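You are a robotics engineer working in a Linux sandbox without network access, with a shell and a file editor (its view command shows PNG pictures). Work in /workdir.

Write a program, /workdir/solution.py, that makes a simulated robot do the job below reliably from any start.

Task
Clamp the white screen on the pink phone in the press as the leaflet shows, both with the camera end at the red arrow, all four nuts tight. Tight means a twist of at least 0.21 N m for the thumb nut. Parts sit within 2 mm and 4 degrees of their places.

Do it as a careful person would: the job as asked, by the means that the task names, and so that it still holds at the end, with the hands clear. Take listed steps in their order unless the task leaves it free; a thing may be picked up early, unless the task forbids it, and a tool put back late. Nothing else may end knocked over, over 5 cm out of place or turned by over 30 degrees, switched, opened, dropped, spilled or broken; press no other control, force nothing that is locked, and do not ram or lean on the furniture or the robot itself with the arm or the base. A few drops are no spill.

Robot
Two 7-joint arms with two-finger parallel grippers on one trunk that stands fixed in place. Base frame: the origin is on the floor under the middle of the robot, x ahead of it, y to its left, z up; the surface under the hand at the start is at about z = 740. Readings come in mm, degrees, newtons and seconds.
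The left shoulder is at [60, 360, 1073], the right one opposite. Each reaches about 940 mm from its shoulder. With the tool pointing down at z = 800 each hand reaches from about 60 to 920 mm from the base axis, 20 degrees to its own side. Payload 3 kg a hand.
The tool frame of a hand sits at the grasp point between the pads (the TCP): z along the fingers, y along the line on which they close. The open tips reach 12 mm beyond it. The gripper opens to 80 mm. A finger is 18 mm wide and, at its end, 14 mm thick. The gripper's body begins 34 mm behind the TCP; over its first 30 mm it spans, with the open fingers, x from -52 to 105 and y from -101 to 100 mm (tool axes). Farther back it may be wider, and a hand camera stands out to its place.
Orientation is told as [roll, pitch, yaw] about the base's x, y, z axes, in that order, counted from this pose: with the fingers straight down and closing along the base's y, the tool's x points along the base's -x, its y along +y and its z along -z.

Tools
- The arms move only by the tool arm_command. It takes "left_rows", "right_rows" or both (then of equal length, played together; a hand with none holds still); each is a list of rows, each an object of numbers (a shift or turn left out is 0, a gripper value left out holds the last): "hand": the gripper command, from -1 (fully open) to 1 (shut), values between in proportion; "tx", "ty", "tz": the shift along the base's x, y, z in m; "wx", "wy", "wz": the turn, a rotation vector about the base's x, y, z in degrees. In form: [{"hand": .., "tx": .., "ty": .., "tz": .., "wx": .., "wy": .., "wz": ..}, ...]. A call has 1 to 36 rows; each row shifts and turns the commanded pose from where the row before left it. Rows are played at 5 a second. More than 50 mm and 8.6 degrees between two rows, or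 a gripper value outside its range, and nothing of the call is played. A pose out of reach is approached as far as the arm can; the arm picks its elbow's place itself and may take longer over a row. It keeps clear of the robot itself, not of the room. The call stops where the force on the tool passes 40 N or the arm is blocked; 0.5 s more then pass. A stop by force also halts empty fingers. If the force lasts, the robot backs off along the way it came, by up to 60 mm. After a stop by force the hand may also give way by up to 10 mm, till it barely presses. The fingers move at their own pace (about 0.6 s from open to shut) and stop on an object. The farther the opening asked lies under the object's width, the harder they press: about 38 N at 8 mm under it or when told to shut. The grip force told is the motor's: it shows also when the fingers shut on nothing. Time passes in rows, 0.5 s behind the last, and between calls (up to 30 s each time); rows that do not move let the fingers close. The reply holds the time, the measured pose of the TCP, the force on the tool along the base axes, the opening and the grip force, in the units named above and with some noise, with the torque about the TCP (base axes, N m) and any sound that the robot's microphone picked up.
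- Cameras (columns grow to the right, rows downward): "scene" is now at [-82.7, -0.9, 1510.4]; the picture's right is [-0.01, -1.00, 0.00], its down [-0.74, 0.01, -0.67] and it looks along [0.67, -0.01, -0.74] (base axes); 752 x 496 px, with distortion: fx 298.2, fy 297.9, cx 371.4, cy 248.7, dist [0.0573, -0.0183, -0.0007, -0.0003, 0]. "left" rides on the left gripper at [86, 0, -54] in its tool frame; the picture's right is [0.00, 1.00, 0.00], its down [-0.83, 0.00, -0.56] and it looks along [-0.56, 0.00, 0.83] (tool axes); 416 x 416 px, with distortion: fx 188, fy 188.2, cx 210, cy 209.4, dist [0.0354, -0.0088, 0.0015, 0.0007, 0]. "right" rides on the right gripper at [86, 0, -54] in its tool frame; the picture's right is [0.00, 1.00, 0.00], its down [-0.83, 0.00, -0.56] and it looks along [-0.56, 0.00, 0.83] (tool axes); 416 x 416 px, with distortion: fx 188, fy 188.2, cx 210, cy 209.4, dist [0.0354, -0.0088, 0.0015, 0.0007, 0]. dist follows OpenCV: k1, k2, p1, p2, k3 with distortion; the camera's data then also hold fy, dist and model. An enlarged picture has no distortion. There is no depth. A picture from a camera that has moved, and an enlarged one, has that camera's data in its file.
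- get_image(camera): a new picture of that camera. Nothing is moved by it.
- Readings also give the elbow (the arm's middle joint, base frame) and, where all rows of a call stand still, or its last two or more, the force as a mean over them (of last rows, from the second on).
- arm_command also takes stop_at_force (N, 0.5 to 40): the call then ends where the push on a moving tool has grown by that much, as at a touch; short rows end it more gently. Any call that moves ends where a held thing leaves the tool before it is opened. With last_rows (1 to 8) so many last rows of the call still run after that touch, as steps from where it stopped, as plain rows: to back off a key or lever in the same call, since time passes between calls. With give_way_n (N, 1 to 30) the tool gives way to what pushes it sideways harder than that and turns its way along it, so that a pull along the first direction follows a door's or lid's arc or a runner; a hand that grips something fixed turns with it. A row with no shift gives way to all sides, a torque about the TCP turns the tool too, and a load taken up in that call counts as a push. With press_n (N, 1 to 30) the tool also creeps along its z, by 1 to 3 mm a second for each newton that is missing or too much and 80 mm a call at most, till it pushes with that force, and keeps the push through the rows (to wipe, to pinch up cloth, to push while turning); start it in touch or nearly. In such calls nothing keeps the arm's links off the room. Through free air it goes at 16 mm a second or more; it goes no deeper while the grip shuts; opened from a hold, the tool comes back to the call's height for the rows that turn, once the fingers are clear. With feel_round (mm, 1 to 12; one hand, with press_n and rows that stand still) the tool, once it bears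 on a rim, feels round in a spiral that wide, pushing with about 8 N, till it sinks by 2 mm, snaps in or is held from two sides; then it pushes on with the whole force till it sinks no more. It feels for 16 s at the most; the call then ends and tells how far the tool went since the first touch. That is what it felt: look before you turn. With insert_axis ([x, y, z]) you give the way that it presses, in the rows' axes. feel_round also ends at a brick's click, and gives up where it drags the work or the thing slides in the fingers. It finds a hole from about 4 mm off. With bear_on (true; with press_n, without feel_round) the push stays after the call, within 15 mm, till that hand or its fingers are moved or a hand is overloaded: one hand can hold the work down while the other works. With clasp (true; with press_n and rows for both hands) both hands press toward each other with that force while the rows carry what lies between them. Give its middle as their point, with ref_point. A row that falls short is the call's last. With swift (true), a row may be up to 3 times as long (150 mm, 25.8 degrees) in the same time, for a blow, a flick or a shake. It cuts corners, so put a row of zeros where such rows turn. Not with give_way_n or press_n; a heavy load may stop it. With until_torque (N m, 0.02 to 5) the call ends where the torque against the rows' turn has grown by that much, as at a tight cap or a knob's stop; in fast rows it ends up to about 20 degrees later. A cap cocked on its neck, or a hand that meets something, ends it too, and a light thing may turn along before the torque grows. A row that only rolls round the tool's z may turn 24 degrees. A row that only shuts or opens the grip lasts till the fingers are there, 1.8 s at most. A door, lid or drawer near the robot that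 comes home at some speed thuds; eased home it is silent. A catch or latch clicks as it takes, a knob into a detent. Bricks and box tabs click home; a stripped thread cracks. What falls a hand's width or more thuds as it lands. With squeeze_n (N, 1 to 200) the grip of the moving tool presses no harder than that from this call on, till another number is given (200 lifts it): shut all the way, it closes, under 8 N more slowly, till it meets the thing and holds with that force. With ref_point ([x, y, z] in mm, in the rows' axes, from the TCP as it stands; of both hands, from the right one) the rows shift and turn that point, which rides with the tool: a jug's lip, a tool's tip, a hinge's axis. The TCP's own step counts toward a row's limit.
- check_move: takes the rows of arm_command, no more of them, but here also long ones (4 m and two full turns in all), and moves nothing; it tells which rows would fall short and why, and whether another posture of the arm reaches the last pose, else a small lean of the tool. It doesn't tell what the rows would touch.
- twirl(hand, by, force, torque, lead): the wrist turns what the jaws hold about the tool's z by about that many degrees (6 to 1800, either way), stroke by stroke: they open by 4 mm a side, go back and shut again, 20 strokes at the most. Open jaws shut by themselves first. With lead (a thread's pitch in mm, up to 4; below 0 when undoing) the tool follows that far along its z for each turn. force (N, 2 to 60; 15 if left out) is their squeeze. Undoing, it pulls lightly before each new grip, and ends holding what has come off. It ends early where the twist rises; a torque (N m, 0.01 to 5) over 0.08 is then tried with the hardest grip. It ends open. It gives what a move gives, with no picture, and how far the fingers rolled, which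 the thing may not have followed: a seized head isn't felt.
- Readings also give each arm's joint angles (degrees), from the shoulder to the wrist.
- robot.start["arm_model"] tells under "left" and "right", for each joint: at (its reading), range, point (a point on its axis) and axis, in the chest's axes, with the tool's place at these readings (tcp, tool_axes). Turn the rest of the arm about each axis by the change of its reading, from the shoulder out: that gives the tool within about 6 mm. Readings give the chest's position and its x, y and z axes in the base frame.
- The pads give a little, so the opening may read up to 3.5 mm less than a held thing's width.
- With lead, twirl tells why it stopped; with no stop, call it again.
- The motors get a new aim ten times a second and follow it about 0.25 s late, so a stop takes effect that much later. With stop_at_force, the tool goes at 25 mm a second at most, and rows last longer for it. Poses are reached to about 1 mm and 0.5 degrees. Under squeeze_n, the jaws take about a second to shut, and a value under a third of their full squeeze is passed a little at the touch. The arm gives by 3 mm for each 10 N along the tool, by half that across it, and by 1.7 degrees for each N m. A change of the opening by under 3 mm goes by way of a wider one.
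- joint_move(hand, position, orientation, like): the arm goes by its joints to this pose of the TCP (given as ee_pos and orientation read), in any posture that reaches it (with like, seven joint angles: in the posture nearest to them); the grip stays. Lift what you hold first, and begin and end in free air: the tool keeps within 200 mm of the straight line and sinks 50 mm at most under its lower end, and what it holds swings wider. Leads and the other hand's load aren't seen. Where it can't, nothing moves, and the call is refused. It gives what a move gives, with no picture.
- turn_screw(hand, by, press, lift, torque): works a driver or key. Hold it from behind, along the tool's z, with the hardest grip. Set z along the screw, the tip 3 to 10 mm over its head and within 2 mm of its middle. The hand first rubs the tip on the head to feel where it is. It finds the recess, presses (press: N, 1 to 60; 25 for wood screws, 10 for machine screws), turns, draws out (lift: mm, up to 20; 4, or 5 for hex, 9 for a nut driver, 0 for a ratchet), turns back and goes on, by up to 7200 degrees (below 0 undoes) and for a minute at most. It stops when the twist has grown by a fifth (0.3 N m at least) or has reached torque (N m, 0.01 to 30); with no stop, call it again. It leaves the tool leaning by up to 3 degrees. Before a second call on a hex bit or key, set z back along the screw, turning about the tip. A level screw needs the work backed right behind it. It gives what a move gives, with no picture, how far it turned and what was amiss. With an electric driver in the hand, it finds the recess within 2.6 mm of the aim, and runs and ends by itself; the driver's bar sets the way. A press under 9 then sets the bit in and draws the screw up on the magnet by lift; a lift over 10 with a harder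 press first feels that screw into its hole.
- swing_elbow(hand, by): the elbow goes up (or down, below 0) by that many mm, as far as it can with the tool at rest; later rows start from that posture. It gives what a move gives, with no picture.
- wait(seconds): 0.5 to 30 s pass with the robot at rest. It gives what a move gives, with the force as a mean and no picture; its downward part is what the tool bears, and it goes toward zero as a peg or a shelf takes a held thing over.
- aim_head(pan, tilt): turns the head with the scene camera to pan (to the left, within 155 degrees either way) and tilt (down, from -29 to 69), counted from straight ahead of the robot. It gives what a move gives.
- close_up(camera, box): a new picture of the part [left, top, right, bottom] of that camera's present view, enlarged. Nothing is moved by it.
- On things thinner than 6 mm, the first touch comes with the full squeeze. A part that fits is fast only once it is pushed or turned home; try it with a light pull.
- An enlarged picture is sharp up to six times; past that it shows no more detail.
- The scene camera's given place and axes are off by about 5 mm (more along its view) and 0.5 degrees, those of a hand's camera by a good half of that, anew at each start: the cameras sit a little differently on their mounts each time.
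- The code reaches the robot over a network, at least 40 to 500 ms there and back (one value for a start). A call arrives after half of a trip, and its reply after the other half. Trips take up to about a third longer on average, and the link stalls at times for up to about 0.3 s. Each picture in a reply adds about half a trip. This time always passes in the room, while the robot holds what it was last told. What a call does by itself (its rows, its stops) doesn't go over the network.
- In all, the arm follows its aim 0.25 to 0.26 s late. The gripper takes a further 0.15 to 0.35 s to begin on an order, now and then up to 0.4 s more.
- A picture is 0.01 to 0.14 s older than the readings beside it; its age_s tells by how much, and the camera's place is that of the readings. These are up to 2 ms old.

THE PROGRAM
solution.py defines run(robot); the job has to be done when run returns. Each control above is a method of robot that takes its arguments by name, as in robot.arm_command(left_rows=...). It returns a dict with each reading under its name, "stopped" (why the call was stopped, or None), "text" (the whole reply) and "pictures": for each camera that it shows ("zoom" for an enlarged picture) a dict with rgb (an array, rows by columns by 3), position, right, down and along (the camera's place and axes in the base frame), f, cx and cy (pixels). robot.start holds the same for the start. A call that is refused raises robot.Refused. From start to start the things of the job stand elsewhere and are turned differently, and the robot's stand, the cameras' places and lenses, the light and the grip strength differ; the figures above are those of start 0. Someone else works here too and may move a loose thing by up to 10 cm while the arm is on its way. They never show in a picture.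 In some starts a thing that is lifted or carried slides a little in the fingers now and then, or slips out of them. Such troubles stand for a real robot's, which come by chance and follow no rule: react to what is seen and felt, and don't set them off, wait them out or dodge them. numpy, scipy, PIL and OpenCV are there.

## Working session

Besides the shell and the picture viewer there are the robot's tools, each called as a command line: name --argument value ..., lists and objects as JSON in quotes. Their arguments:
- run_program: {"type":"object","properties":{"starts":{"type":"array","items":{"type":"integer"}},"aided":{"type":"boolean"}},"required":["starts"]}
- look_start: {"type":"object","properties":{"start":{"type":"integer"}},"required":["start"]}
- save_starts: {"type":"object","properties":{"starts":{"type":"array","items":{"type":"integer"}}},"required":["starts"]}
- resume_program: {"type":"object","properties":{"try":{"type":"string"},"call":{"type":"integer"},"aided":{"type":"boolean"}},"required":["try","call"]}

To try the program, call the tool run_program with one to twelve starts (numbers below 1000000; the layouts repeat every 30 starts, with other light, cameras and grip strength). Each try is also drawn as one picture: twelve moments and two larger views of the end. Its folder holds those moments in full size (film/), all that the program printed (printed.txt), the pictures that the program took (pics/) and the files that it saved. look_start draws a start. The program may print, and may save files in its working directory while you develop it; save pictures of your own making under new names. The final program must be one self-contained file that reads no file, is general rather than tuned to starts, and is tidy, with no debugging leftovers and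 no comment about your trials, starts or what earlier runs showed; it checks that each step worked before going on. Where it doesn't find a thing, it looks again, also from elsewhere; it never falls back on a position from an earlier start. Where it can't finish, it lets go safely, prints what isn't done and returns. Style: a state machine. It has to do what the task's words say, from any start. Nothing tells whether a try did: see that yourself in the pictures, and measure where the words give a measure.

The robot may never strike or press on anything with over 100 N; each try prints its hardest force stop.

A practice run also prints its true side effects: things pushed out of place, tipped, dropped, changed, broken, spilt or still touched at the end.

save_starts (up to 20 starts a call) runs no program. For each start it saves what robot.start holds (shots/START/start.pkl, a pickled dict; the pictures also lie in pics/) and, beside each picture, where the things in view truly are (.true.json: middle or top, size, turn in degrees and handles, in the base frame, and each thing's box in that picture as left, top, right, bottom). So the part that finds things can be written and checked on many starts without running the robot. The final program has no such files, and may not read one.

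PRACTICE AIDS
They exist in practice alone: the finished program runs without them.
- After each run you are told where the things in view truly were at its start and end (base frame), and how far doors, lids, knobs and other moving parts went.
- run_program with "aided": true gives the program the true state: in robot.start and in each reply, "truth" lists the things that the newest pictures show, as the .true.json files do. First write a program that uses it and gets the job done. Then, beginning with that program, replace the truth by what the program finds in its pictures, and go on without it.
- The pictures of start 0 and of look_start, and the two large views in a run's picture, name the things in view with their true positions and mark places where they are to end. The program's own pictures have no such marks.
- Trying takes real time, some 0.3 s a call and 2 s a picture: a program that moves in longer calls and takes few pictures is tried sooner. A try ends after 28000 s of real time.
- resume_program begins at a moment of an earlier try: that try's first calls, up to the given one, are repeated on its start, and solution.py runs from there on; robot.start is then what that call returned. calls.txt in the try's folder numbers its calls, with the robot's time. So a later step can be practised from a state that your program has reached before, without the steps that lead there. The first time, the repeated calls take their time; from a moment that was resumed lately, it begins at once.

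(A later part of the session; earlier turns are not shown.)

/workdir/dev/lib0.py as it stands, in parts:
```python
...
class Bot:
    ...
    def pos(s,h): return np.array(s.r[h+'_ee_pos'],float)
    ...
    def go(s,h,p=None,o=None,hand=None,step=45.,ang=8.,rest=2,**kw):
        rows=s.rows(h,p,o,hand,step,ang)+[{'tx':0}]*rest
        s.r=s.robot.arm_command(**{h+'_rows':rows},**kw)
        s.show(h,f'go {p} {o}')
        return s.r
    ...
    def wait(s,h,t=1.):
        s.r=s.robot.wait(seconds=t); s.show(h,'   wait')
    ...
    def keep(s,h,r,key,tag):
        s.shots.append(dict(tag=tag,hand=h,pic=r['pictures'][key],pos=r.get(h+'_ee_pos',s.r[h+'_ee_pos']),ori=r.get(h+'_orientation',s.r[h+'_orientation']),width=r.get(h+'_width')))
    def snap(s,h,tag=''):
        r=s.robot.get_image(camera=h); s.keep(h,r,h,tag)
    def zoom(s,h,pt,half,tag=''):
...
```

View /workdir/pics/m.png

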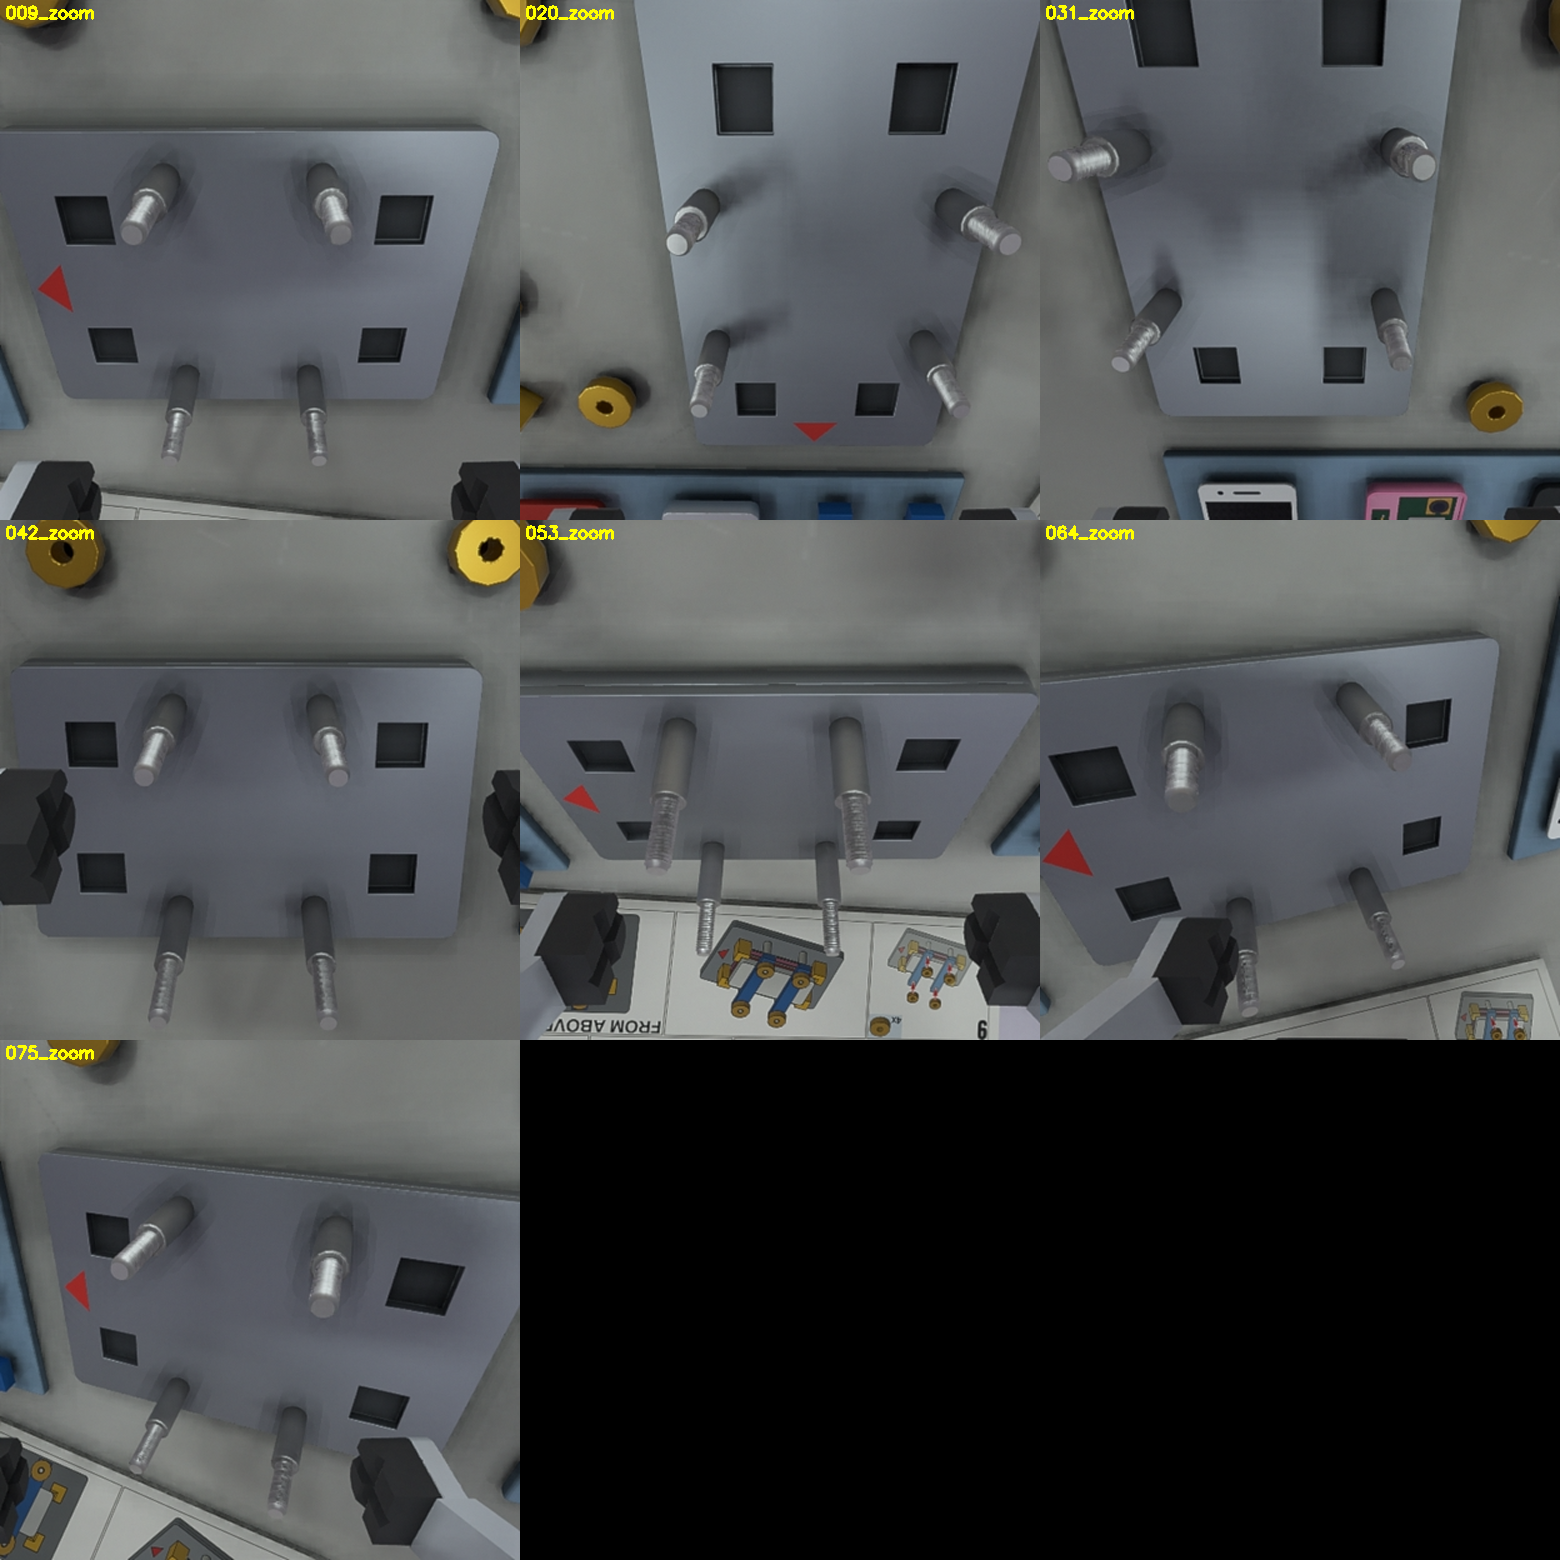

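```bash
cd /workdir; cat > dev/geo.py <<'E'
import numpy as np, cv2, pickle
from scipy.spatial.transform import Rotation as Rot
from scipy.optimize import least_squares
from scipy.ndimage import map_coordinates, gaussian_filter
R0=np.diag([-1.,1.,-1.])
class View:
    def __init__(s,pic,delta=None):
        s.rgb=pic['rgb']; s.p0=np.array(pic['position'],float)
        A=np.array([pic['right'],pic['down'],pic['along']],float).T
        U,_,Vt=np.linalg.svd(A); s.A0=U@Vt
        s.f0=pic['f']; s.fy0=pic.get('fy',pic['f']); s.cx=pic['cx']; s.cy=pic['cy']; s.dist=np.array(pic.get('dist',[0]*5),float)
        s.set(np.zeros(6) if delta is None else delta)
    def set(s,d):
        s.p=s.p0+s.A0@d[:3]; s.A=s.A0@Rot.from_rotvec(np.radians(d[3:6])).as_matrix()
        k=1+d[6]/100 if len(d)>6 else 1
        s.f=s.f0*k; s.fy=s.fy0*k; s.k=k
    def proj(s,P):
        q=(np.asarray(P,float)-s.p)@s.A
        x=q[...,0]/q[...,2]; y=q[...,1]/q[...,2]
        k1,k2,p1,p2,k3=s.dist; r=x*x+y*y; g=1+k1*r+k2*r*r
        xd=x*g+2*p1*x*y+p2*(r+2*x*x); yd=y*g+p1*(r+2*y*y)+2*p2*x*y
        return np.stack([s.cx+s.f*xd,s.cy+s.fy*yd],-1)
    def ray(s,uv):
        uv=np.asarray(uv,float)
        xd=(uv[...,0]-s.cx)/s.f; yd=(uv[...,1]-s.cy)/s.fy
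        x,y=xd,yd; k1,k2,p1,p2,k3=s.dist
        for _ in range(6):
            r=x*x+y*y; g=1+k1*r+k2*r*r
            x,y=(xd-2*p1*x*y-p2*(r+2*x*x))/g,(yd-p1*(r+2*y*y)-2*p2*x*y)/g
        return np.stack([x,y,np.ones_like(x)],-1)@s.A.T
    def plane(s,uv,z):
        d=s.ray(uv); return s.p+d*((z-s.p[2])/d[...,2])[...,None]
    def top(s,c,z,half,res):
        n=[int(2*h/res) for h in half]
        X,Y=np.meshgrid(c[0]+half[0]-np.arange(n[0])*res,c[1]+half[1]-np.arange(n[1])*res,indexing='ij')
        uv=s.proj(np.stack([X,Y,np.full_like(X,z)],-1)).astype(np.float32)
        return cv2.remap(s.rgb,uv[...,0],uv[...,1],cv2.INTER_CUBIC)
def load(run): return pickle.load(open(f'/workdir/runs/{run}/shots.pkl','rb'))
def save(img,name='m'): cv2.imwrite(f'/workdir/pics/{name}.png',np.ascontiguousarray(img[...,::-1]) if img.ndim==3 else img)
def tile(ims,cols):
    H=max(i.shape[0] for i in ims); W=max(i.shape[1] for i in ims)
    M=np.zeros(((len(ims)+cols-1)//cols*H,cols*W,3),np.uint8)
    for k,i in enumerate(ims):
        M[k//cols*H:k//cols*H+i.shape[0],k%cols*W:k%cols*W+i.shape[1]]=i if i.ndim==3 else i[...,None]
    return M
E
cd dev; python3 - <<'E'
from geo import *
S=load('004_start0')
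ims=[]
for s in S:
    if s['tag']=='base':
        v=View(s['pic'])
        im=v.top([715,-20],755,[80,110],0.3).copy()
        for k in range(-100,101,20):
            cv2.line(im,(int((110+k)/.3),0),(int((110+k)/.3),8),(255,255,0)); cv2.line(im,(0,int((80+k)/.3)),(8,int((80+k)/.3)),(255,255,0))
        ims.append(im)
        R=Rot.from_euler('xyz',s['ori'],degrees=True).as_matrix()@R0
        print((R.T@(v.p0-s['pos'])).round(2),(R.T@v.A0).round(4).tolist(), v.f,v.cx,v.cy)
save(tile(ims[:4],2))
E
```

```text
[ 85.4   0.1 -53.9] [[0.0012, -0.8269, -0.5624], [1.0, 0.0002, 0.0019], [-0.0014, -0.5624, 0.8269]] 379.8 210.1 269.1
[ 86.1    0.92 -53.91] [[0.0004, -0.828, -0.5607], [1.0, 0.0005, -0.0], [0.0003, -0.5607, 0.828]] 348.6 207.3 315.2
[ 86.29  -0.94 -53.85] [[0.0013, -0.8261, -0.5636], [1.0, 0.001, 0.0007], [-0.0, -0.5636, 0.8261]] 349.0 227.0 313.6
[ 85.44  -0.09 -53.81] [[0.0017, -0.8262, -0.5634], [1.0, 0.0009, 0.0016], [-0.0008, -0.5634, 0.8262]] 442.8 210.5 82.8
[ 85.31  -0.15 -53.61] [[0.0003, -0.8263, -0.5633], [1.0, -0.001, 0.0019], [-0.0021, -0.5633, 0.8263]] 367.6 209.1 201.5
[ 8.532e+01 -5.000e-02 -5.365e+01] [[0.0008, -0.827, -0.5623], [1.0, 0.0002, 0.001], [-0.0007, -0.5623, 0.827]] 349.0 277.4 226.3
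[ 85.23   0.1  -53.63] [[0.0016, -0.8263, -0.5632], [1.0, 0.0005, 0.0021], [-0.0015, -0.5632, 0.8263]] 349.1 141.6 226.2
```

View /workdir/pics/m.png

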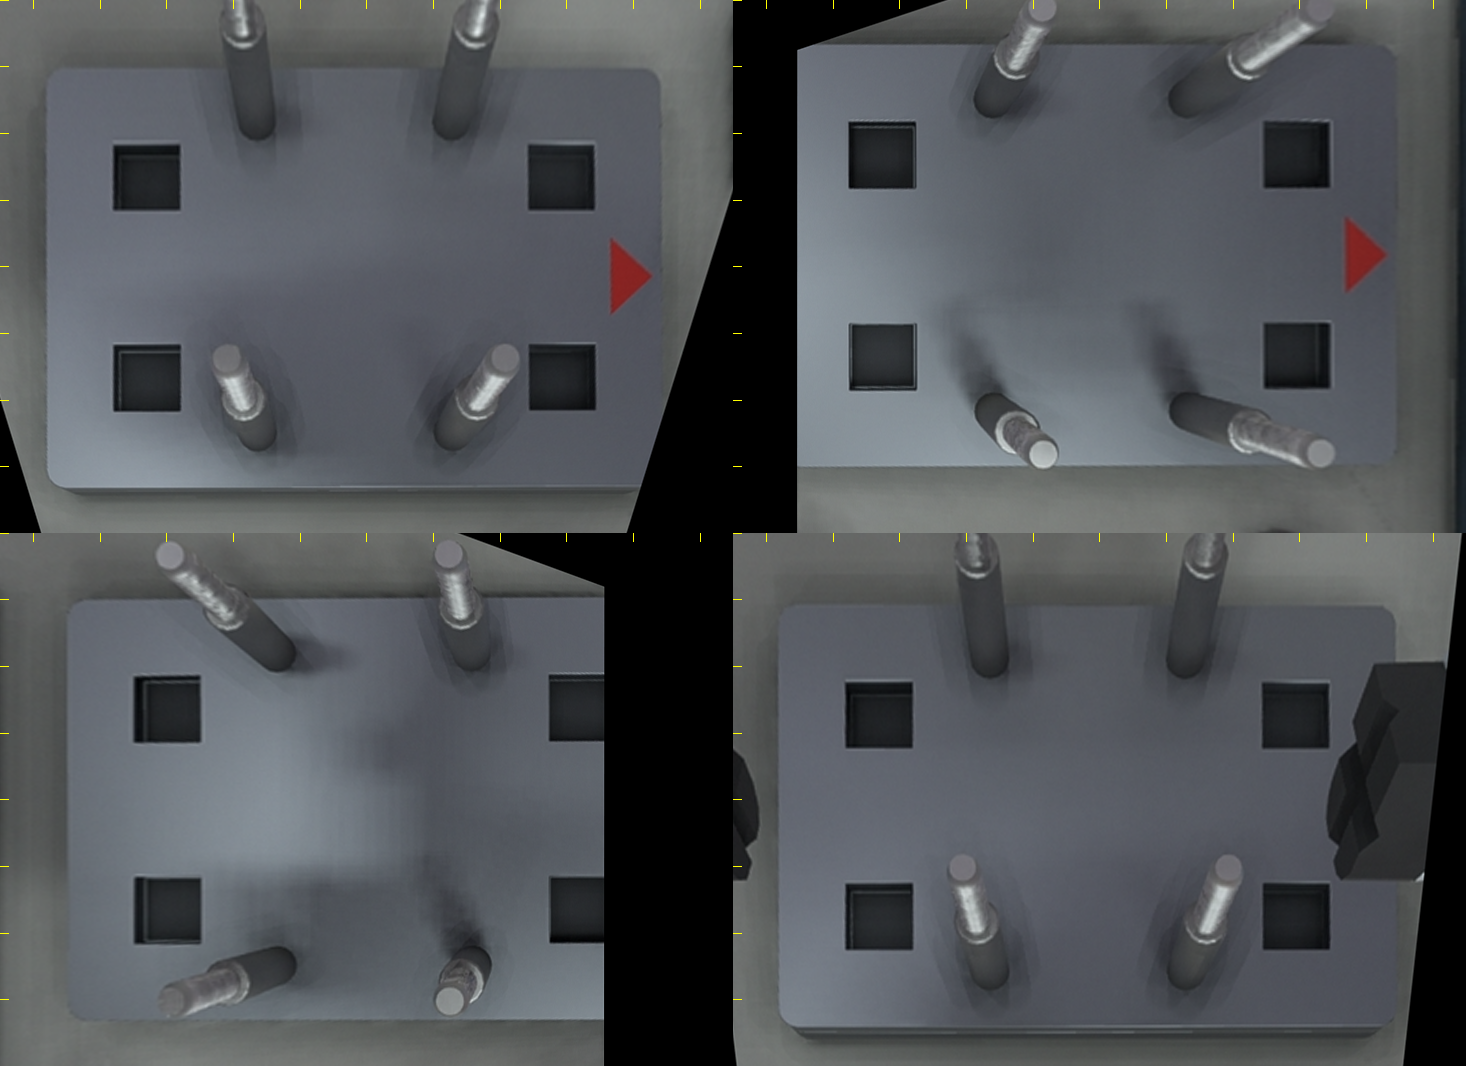

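```bash
cd /workdir/dev; cat >> geo.py <<'E'
MOUNT=np.array([86.,0,-54]); 
_a=np.radians(34.2); MAX=np.array([[0,1,0],[-np.cos(_a),0,-np.sin(_a)],[-np.sin(_a),0,np.cos(_a)]]).T
def from_tcp(s):
    pic=dict(s['pic']); R=Rot.from_euler('xyz',s['ori'],degrees=True).as_matrix()@R0
    pic['position']=np.array(s['pos'])+R@MOUNT; A=R@MAX
    pic['right'],pic['down'],pic['along']=A.T
    return pic
def rz(a):
    a=np.radians(a); return np.array([[np.cos(a),-np.sin(a),0],[np.sin(a),np.cos(a),0],[0,0,1]])
def edges(v,img,P,N,T,reach,sign,minmag=4):
    uv=v.proj(P); t=v.proj(P+0.1*T)-uv; t/=np.linalg.norm(t,axis=1)[:,None]
    n=np.stack([t[:,1],-t[:,0]],1); o=v.proj(P+0.1*N)-uv; n*=np.sign((n*o).sum(1))[:,None]
    sc=(o*n).sum(1)/0.1
    k=np.arange(-reach,reach+.01,.25)
    pts=uv[:,None,None]+k[None,:,None,None]*n[:,None,None]+np.array([-1,0,1.])[None,None,:,None]*t[:,None,None]
    pr=map_coordinates(img,[pts[...,1],pts[...,0]],order=1,cval=np.nan).mean(2)
    g=(pr[:,4:]-pr[:,:-4]); g=np.abs(g) if sign==0 else g*sign
    g=np.nan_to_num(g,nan=-1)
    i=np.clip(g.argmax(1),1,g.shape[1]-2); r=np.arange(len(i))
    a,b,c=g[r,i-1],g[r,i],g[r,i+1]
    off=k[i+2]+.25*np.clip(0.5*(a-c)/np.minimum(a-2*b+c,-1e-6),-1,1)
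    ok=(b>minmag)&np.isfinite(pr).all(1)
    return uv+off[:,None]*n,n,ok,sc
E
cat > fit1.py <<'E'
from geo import *
import sys
S=[s for s in load('004_start0') if s['tag'] in sys.argv[2].split(',')]
V=[View(from_tcp(s) if sys.argv[1]=='tcp' else s['pic']) for s in S]
G=[gaussian_filter(v.rgb.astype(float).mean(2),0.7) for v in V]
def model(a,b,h):
    P=[];N=[];T=[]
    for sx in(-1,1):
        for sy in(-1,1):
            for n in([1,0,0],[-1,0,0],[0,1,0],[0,-1,0]):
                n=np.array(n,float); t=np.array([-n[1],n[0],0])
                for u in np.linspace(-7,7,8):
                    P.append(np.array([sx*a,sy*b,0])+n*h+t*u);N.append(n);T.append(t)
    return np.array(P),np.array(N),np.array(T)
x=np.array([0,0,0,0,0,0,0, 715,-20,755,-90, 62.2,30,10.1,0,0.])
def world(x):
    P,N,T=model(*x[11:14]); R=Rot.from_rotvec(np.radians([x[14],x[15],0])).as_matrix()@rz(x[10]); return P@R.T+x[7:10],N@R.T,T@R.T
for mm in (7,5,3,2,1,1,1):
    P,N,T=world(x); obs=[]
    for v,g in zip(V,G):
        v.set(x[:7]); reach=max(2.5,round(mm*v.f/np.linalg.norm(v.p-x[7:10])))
        obs.append(edges(v,g,P,N,T,reach,1))
    def res(x,split=False):
        P,N,T=world(x); out=[]
        for v,(q,n,ok,sc) in zip(V,obs):
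            v.set(x[:7]); d=np.linalg.norm(P-v.p,axis=1)/v.f
            out.append((((v.proj(P)-q)*n).sum(1)*d)[ok])
        if split: return out
        return np.concatenate(out+[(x[11:14]-[62.2,30,10.1])*(10 if mm>2 else 0),x[14:16]*(10 if mm>1 else 0),x[6:7]*(10 if mm>1 else 0)])
    x=least_squares(res,x,loss='soft_l1',f_scale=0.1*mm).x
    r=res(x); print(mm,x.round(2).tolist(),len(r),np.median(abs(r)).round(3))
print([round(float(np.median(abs(r))),2) if len(r) else None for r in res(x,True)])
np.save('/tmp/x_%s.npy'%sys.argv[1],x)
E
python3 fit1.py tcp base,quad; python3 fit1.py pic base,quad;  python3 fit1.py pic base; python3 fit1.py pic full
```

```text
7 [-2.45, 1.76, -2.47, -0.31, -0.22, 0.03, -0.01, 714.92, -20.24, 753.79, -90.02, 63.93, 31.02, 10.25, 0.01, 0.06] 1878 0.155
5 [-2.5, 1.71, -2.62, -0.32, -0.22, 0.03, 0.01, 714.98, -20.23, 753.64, -90.0, 64.08, 31.08, 10.3, 0.04, 0.11] 1936 0.128
3 [-2.54, 1.72, -2.65, -0.31, -0.21, 0.03, 0.01, 714.99, -20.22, 753.63, -90.0, 64.1, 31.09, 10.3, 0.04, 0.12] 1939 0.124
2 [-2.55, 1.77, -2.7, -0.3, -0.21, 0.03, 0.0, 715.02, -20.21, 753.58, -90.0, 64.13, 31.1, 10.31, 0.03, 0.14] 1974 0.122
1 [-2.57, 1.85, -2.59, -0.28, -0.2, 0.03, -0.06, 715.05, -20.22, 753.58, -90.0, 64.14, 31.11, 10.32, 0.04, 0.17] 2004 0.118
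1 [-2.57, 1.85, -2.59, -0.28, -0.21, 0.03, -0.07, 715.05, -20.22, 753.58, -90.0, 64.14, 31.11, 10.32, 0.04, 0.17] 2004 0.118
1 [-2.56, 1.85, -2.59, -0.28, -0.21, 0.03, -0.07, 715.05, -20.22, 753.58, -90.0, 64.14, 31.11, 10.32, 0.04, 0.17] 2004 0.117
[0.12, 0.17, 0.09, 0.06, 0.06, 0.26, 0.05, 0.3, 0.05, 0.19, 0.12, 0.24, 0.08, 0.15, 0.11, 0.1, 0.09, 0.13, 0.19, 0.13, 0.15, 0.1, 0.09, 0.08, 0.06, 0.11, 0.15, 0.1, 0.16, 0.15, 0.12, 0.06, 0.09, 0.11, 0.14]
7 [-2.28, 1.81, -2.08, -0.35, -0.28, 0.02, -0.01, 715.65, -19.89, 754.07, -89.98, 63.7, 30.92, 10.21, 0.04, -0.01] 1872 0.141
5 [-2.33, 1.73, -2.18, -0.36, -0.27, 0.0, 0.0, 715.71, -19.89, 753.9, -89.93, 63.84, 30.96, 10.26, 0.08, 0.04] 1935 0.113
3 [-2.37, 1.73, -2.21, -0.36, -0.26, -0.0, 0.0, 715.72, -19.87, 753.87, -89.93, 63.85, 30.97, 10.26, 0.07, 0.04] 1940 0.113
2 [-2.36, 1.77, -2.26, -0.34, -0.26, -0.0, 0.0, 715.74, -19.86, 753.83, -89.93, 63.88, 30.99, 10.27, 0.06, 0.07] 1981 0.108
1 [-2.36, 1.88, -2.03, -0.32, -0.26, -0.0, -0.12, 715.76, -19.87, 753.86, -89.93, 63.89, 30.99, 10.28, 0.07, 0.1] 2003 0.103
1 [-2.36, 1.89, -2.02, -0.31, -0.26, -0.0, -0.13, 715.76, -19.87, 753.86, -89.92, 63.89, 30.99, 10.28, 0.07, 0.1] 2003 0.104
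1 [-2.37, 1.89, -2.02, -0.31, -0.26, -0.0, -0.13, 715.76, -19.87, 753.86, -89.92, 63.89, 30.99, 10.28, 0.07, 0.1] 2003 0.104
[0.12, 0.24, 0.14, 0.1, 0.08, 0.21, 0.07, 0.14, 0.04, 0.14, 0.13, 0.31, 0.15, 0.27, 0.21, 0.13, 0.02, 0.11, 0.1, 0.11, 0.16, 0.06, 0.04, 0.06, 0.06, 0.12, 0.07, 0.04, 0.04, 0.04, 0.1, 0.15, 0.06, 0.09, 0.07]
7 [-2.2, 1.84, -2.0, -0.36, -0.28, 0.01, -0.0, 715.6, -19.87, 754.16, -89.99, 63.64, 30.86, 10.17, 0.03, -0.02] 848 0.156
5 [-2.28, 1.74, -2.08, -0.38, -0.27, 0.0, 0.01, 715.66, -19.87, 753.94, -89.95, 63.78, 30.91, 10.21, 0.06, 0.02] 882 0.118
3 [-2.31, 1.74, -2.12, -0.38, -0.26, 0.0, 0.0, 715.67, -19.85, 753.93, -89.95, 63.8, 30.92, 10.21, 0.06, 0.01] 875 0.117
2 [-2.29, 1.75, -2.24, -0.37, -0.26, 0.0, 0.01, 715.71, -19.84, 753.81, -89.95, 63.89, 30.97, 10.23, 0.05, 0.03] 875 0.115
1 [-2.39, 1.69, -2.62, -0.38, -0.23, 0.01, 0.21, 715.74, -19.83, 753.75, -89.94, 63.9, 31.0, 10.24, 0.1, 0.12] 870 0.105
1 [-2.39, 1.7, -2.6, -0.38, -0.23, 0.01, 0.2, 715.73, -19.83, 753.78, -89.94, 63.89, 30.99, 10.24, 0.1, 0.1] 870 0.107
1 [-2.38, 1.7, -2.62, -0.38, -0.23, 0.01, 0.21, 715.73, -19.83, 753.77, -89.94, 63.9, 30.99, 10.24, 0.1, 0.1] 870 0.108
[0.13, 0.14, 0.12, 0.1, 0.11, 0.09, 0.09]
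7 [-1.76, 1.63, -2.21, -0.45, -0.36, -0.02, 0.0, 715.65, -19.95, 753.82, -90.0, 63.8, 30.94, 10.16, 0.01, 0.04] 884 0.203
5 [-1.88, 1.64, -2.24, -0.45, -0.34, -0.0, 0.01, 715.66, -19.92, 753.83, -90.0, 63.87, 30.95, 10.18, 0.01, 0.05] 900 0.184
3 [-1.83, 1.68, -2.3, -0.43, -0.36, -0.01, 0.0, 715.7, -19.92, 753.75, -90.0, 63.9, 30.98, 10.19, -0.0, 0.11] 897 0.177
2 [-1.85, 1.78, -2.45, -0.4, -0.35, -0.0, 0.0, 715.78, -19.93, 753.59, -90.01, 64.02, 31.05, 10.22, 0.0, 0.21] 897 0.169
1 [-1.81, 1.87, -2.58, -0.37, -0.37, -0.0, 0.06, 715.82, -19.94, 753.54, -90.02, 64.06, 31.09, 10.23, -0.01, 0.36] 897 0.159
1 [-1.84, 1.85, -2.56, -0.38, -0.36, -0.0, 0.05, 715.81, -19.94, 753.54, -90.01, 64.05, 31.08, 10.23, 0.0, 0.33] 897 0.165
1 [-1.83, 1.86, -2.57, -0.38, -0.36, -0.0, 0.06, 715.81, -19.94, 753.54, -90.02, 64.05, 31.08, 10.23, -0.0, 0.34] 897 0.164
[0.08, 0.18, 0.19, 0.23, 0.16, 0.16, 0.16]
```

```bash
cd /workdir; cat dev/lib0.py > solution.py; cat >> solution.py <<'E'
def run(robot):
    b=Bot(robot)
    # left gripper seen by the scene camera and right camera
    b.go('right',[580,-400,1071])
    b.go('left',[420,60,1000],[0,0,0]); b.wait('left')
    def sc(pt,half,tag):
        c=robot.start['pictures']['scene']; d=np.array(pt)-c['position']; z=d@c['along']
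        u=c['cx']+c['f']*(d@c['right'])/z; v=c['cy']+c['f']*(d@c['down'])/z; hp=half*c['f']/z
        r=robot.close_up(camera='scene',box=[int(u-hp*1.5),int(v-hp),int(u+hp*1.5),int(v+hp)]); b.keep('left',r,'zoom',tag)
    b.go('left',[420,60,1050],[0,42,0]); b.wait('left'); sc(b.pos('left')+[0,0,50],130,'g0')
    b.go('left',[420,60,1050],[0,0,90]); b.wait('left'); sc(b.pos('left')+[0,0,50],130,'g1')
    b.go('right',[480,-160,1000],[56,0,90]) if False else None
    q=Rot.from_euler('x',55,degrees=True)*Rot.from_euler('z',90,degrees=True)
    b.go('left',[500,120,1000],[0,0,0]); b.wait('left')
    b.go('right',[500,-130,1080],q.as_euler('xyz',degrees=True)); b.wait('right')
    b.snap('right','g2'); b.zoom('right',b.pos('left')+[0,0,40],110,'g2'); b.shots[-1]['other']=(b.pos('left'),b.r['left_orientation'])
    b.go('left',[500,120,1000],[0,0,90]); b.wait('left')
    b.snap('right','g3'); b.zoom('right',b.pos('left')+[0,0,40],120,'g3'); b.shots[-1]['other']=(b.pos('left'),b.r['left_orientation'])
    b.zoom('right',b.pos('left')+[0,0,10],55,'g3'); b.shots[-1]['other']=(b.pos('left'),b.r['left_orientation'])
    b.go('left',[500,120,1060],[0,0,90]); b.wait('left')
    b.zoom('right',b.pos('left')+[0,0,40],120,'g4'); b.shots[-1]['other']=(b.pos('left'),b.r['left_orientation'])
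    b.go('left',[500,120,1060],[0,0,0]); b.wait('left')
    b.zoom('right',b.pos('left')+[0,0,40],110,'g5'); b.shots[-1]['other']=(b.pos('left'),b.r['left_orientation'])
    b.go('right',[580,-400,1071],[0,0,0])
    for p,o in [([560,20,830],[0,0,0]),([530,-30,830],[0,0,-90]),([530,50,830],[0,0,90]),([470,20,800],[0,-25,0])]:
        b.go('left',p,o); b.wait('left')
        for c in ([532,54,755],[512,1,755],[551,-94,755],[561,-33,747]):
            b.zoom('left',c,26,'stop'); b.shots[-1]['c']=c
    b.go('left',[580,-10,810],[0,-30,0]); b.wait('left')
    b.zoom('left',[668,9,785],35,'post');b.zoom('left',[668,-49,785],35,'post')
    b.save()
E
```

```text
(no output)
```

run_program --starts '[0]' --aided true

```text
start 0: the program ran to its end; ended at 66 s after 55 calls; force stops 0; side effects: none; picture: runs/005_start0/film.png
truly, at the start (base frame, mm): corner stop middle [532.0, 54.0, 755.0], turned 84.0 degrees; corner stop middle [551.0, -94.0, 755.0], turned -130.0 degrees; corner stop middle [461.0, 97.0, 755.0], turned 145.0 degrees; corner stop middle [512.0, 1.0, 755.0], turned 175.0 degrees; black rubber pad middle [540.0, 185.0, 757.0], turned -90.0 degrees; pink phone body middle [640.0, 185.0, 759.0], turned -90.0 degrees; white phone screen middle [740.0, 185.0, 756.0], turned -90.0 degrees; red rubber pad middle [559.0, -220.0, 757.0], turned -91.0 degrees; pressure plate middle [654.0, -221.0, 760.0], turned -91.0 degrees; clamp bar middle [729.0, -222.0, 760.0], turned -91.0 degrees; clamp bar middle [784.0, -222.0, 760.0], turned -91.0 degrees; thumb nut middle [603.0, 73.0, 747.0], turned 0.0 degrees; thumb nut middle [561.0, -33.0, 747.0], turned 164.0 degrees; thumb nut middle [482.0, -101.0, 747.0], turned 77.0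 degrees; thumb nut middle [604.0, -89.0, 747.0], turned -59.0 degrees; phone parts board middle [640.0, 185.0, 747.0], turned -90.0 degrees
truly, at the end (base frame, mm): corner stop middle [532.0, 54.0, 755.0], turned 84.0 degrees; corner stop middle [551.0, -94.0, 755.0], turned -130.0 degrees; corner stop middle [461.0, 97.0, 755.0], turned 145.0 degrees; corner stop middle [512.0, 1.0, 755.0], turned 175.0 degrees; black rubber pad middle [540.0, 185.0, 757.0], turned -90.0 degrees; pink phone body middle [640.0, 185.0, 759.0], turned -90.0 degrees; white phone screen middle [740.0, 185.0, 756.0], turned -90.0 degrees; red rubber pad middle [559.0, -220.0, 757.0], turned -91.0 degrees; pressure plate middle [654.0, -221.0, 760.0], turned -91.0 degrees; clamp bar middle [729.0, -222.0, 760.0], turned -91.0 degrees; clamp bar middle [784.0, -222.0, 760.0], turned -91.0 degrees; thumb nut middle [603.0, 73.0, 747.0], turned 0.0 degrees; thumb nut middle [561.0, -33.0, 747.0], turned 164.0 degrees; thumb nut middle [482.0, -101.0, 747.0], turned 77.0 degrees; thumb nut middle [604.0, -89.0, 747.0], turned -59.0 degrees; phone parts board middle [640.0, 185.0, 747.0], turned -90.0 degrees
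it -> t 33.5 [498.7, 121.3, 1059.8] [0.1, -0.1, 89.9] F [-0.5, 0.1, -0.3] T [-0.04, 0.02, -0.01] w 80.0 0.0 J [-6.5, -8.9, 34.0, 128.7, 5.8, 59.0, 114.0] stop None
go [500, 120, 1060] [0, 0, 0] -> t 37.0 [500.5, 118.8, 1059.8] [0.0, 0.1, 0.2] F [-0.2, -1.1, 0.2] T [-0.01, -0.01, 0.0] w 80.0 0.1 J [0.9, -7.8, 27.0, 128.3, 4.2, 58.8, 25.7] stop None
   wait -> t 38.5 [500.5, 118.9, 1059.9] [0.0, 0.1, 0.2] F [0.4, 0.4, 1.0] T [0.02, 0.02, 0.01] w 80.0 0.0 J [0.9, -7.8, 27.0, 128.4, 4.3, 58.8, 25.7] stop None
go [580, -400, 1071] [0, 0, 0] -> t 42.2 [579.7, -401.1, 1071.2] [0.2, 0.0, 0.0] F [-0.8, -0.2, -0.2] T [0.01, 0.04, 0.01] w 80.2 0.1 J [-1.4, -4.4, -3.2, 123.7, -0.1, 60.7, -4.4] stop None
go [560, 20, 830] [0, 0, 0] -> t 44.4 [560.8, 20.0, 829.1] [0.0, 0.1, 0.2] F [-0.7, 0.1, 0.7] T [-0.02, -0.04, -0.02] w 80.0 0.1 J [10.1, 33.2, 24.3, 114.1, -21.7, 37.2, 48.7] stop None
   wait -> t 46.0 [560.8, 20.0, 829.2] [0.0, 0.1, 0.2] F [0.7, -0.3, 0.2] T [0.02, -0.02, -0.01] w 80.0 0.1 J [10.1, 33.2, 24.3, 114.1, -21.7, 37.1, 48.7] stop None
go [530, -30, 830] [0, 0, -90] -> t 49.8 [529.3, -30.7, 831.1] [0.3, -0.1, -90.3] F [-0.3, 0.0, -0.7] T [0.0, -0.01, -0.05] w 80.0 0.0 J [0.8, 39.6, 40.5, 111.9, -38.0, 42.2, -26.2] stop None
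   wait -> t 51.4 [529.3, -30.8, 831.1] [0.3, -0.2, -90.3] F [-0.1, 0.0, 0.1] T [-0.02, 0.01, 0.01] w 80.0 0.0 J [0.8, 39.6, 40.5, 111.9, -38.0, 42.2, -26.2] stop None
go [530, 50, 830] [0, 0, 90] -> t 57.5 [529.3, 49.7, 830.3] [-0.3, 0.1, 90.2] F [1.0, -0.2, 0.7] T [0.01, 0.02, 0.02] w 80.0 0.1 J [-29.5, 53.3, 65.1, 119.6, -64.5, 53.8, -196.5] stop None
   wait -> t 59.0 [529.3, 49.7, 830.3] [-0.3, 0.1, 90.2] F [0.0, 0.5, -0.6] T [0.0, -0.03, -0.02] w 80.0 0.1 J [-29.5, 53.3, 65.1, 119.6, -64.5, 53.8, -196.5] stop None
go [470, 20, 800] [0, -25, 0] -> t 61.0 [513.2, 41.2, 822.7] [-4.0, -6.4, 65.9] F [-0.5, 0.6, -1.7] T [0.05, -0.02, -0.02] w 80.0 0.0 J [-34.7, 73.7, 77.8, 121.1, -88.8, 75.0, -208.9] stop None
   wait -> t 62.6 [513.1, 40.8, 822.9] [-4.0, -6.5, 66.0] F [-0.2, -0.3, 0.4] T [0.0, 0.01, 0.01] w 80.0 0.0 J [-34.7, 73.7, 77.8, 121.1, -88.8, 75.0, -208.9] stop None
go [580, -10, 810] [0, -30, 0] -> t 63.8 [513.1, 40.8, 822.9] [-4.0, -6.5, 66.0] F [-0.4, 0.6, 0.3] T [-0.03, -0.02, -0.02] w 80.0 0.0 J [-34.7, 73.7, 77.8, 121.1, -88.8, 75.0, -208.9] stop None
   wait -> t 65.4 [513.1, 40.8, 822.9] [-4.0, -6.5, 66.0] F [-0.8, -0.6, 1.2] T [0.02, -0.02, -0.02] w 80.0 0.1 J [-34.7, 73.7, 77.8, 121.1, -88.8, 75.0, -208.9] stop None
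```

```bash
cd /workdir/dev; python3 - <<'E'
from geo import *
S=load('005_start0')
print([s['tag'] for s in S])
ims=[cv2.resize(s['pic']['rgb'],None,fx=520/max(s['pic']['rgb'].shape),fy=520/max(s['pic']['rgb'].shape),interpolation=cv2.INTER_CUBIC) for s in S if s['tag'][0]=='g']
save(tile(ims,3))
ims=[s['pic']['rgb'] for s in S if s['tag'][0]!='g']
save(tile(ims[:16],4),'m2')
E
```

```text
['g0', 'g1', 'g2', 'g2', 'g3', 'g3', 'g3', 'g4', 'g5', 'stop', 'stop', 'stop', 'stop', 'stop', 'stop', 'stop', 'stop', 'stop', 'stop', 'stop', 'stop', 'stop', 'stop', 'stop', 'stop', 'post', 'post']
```

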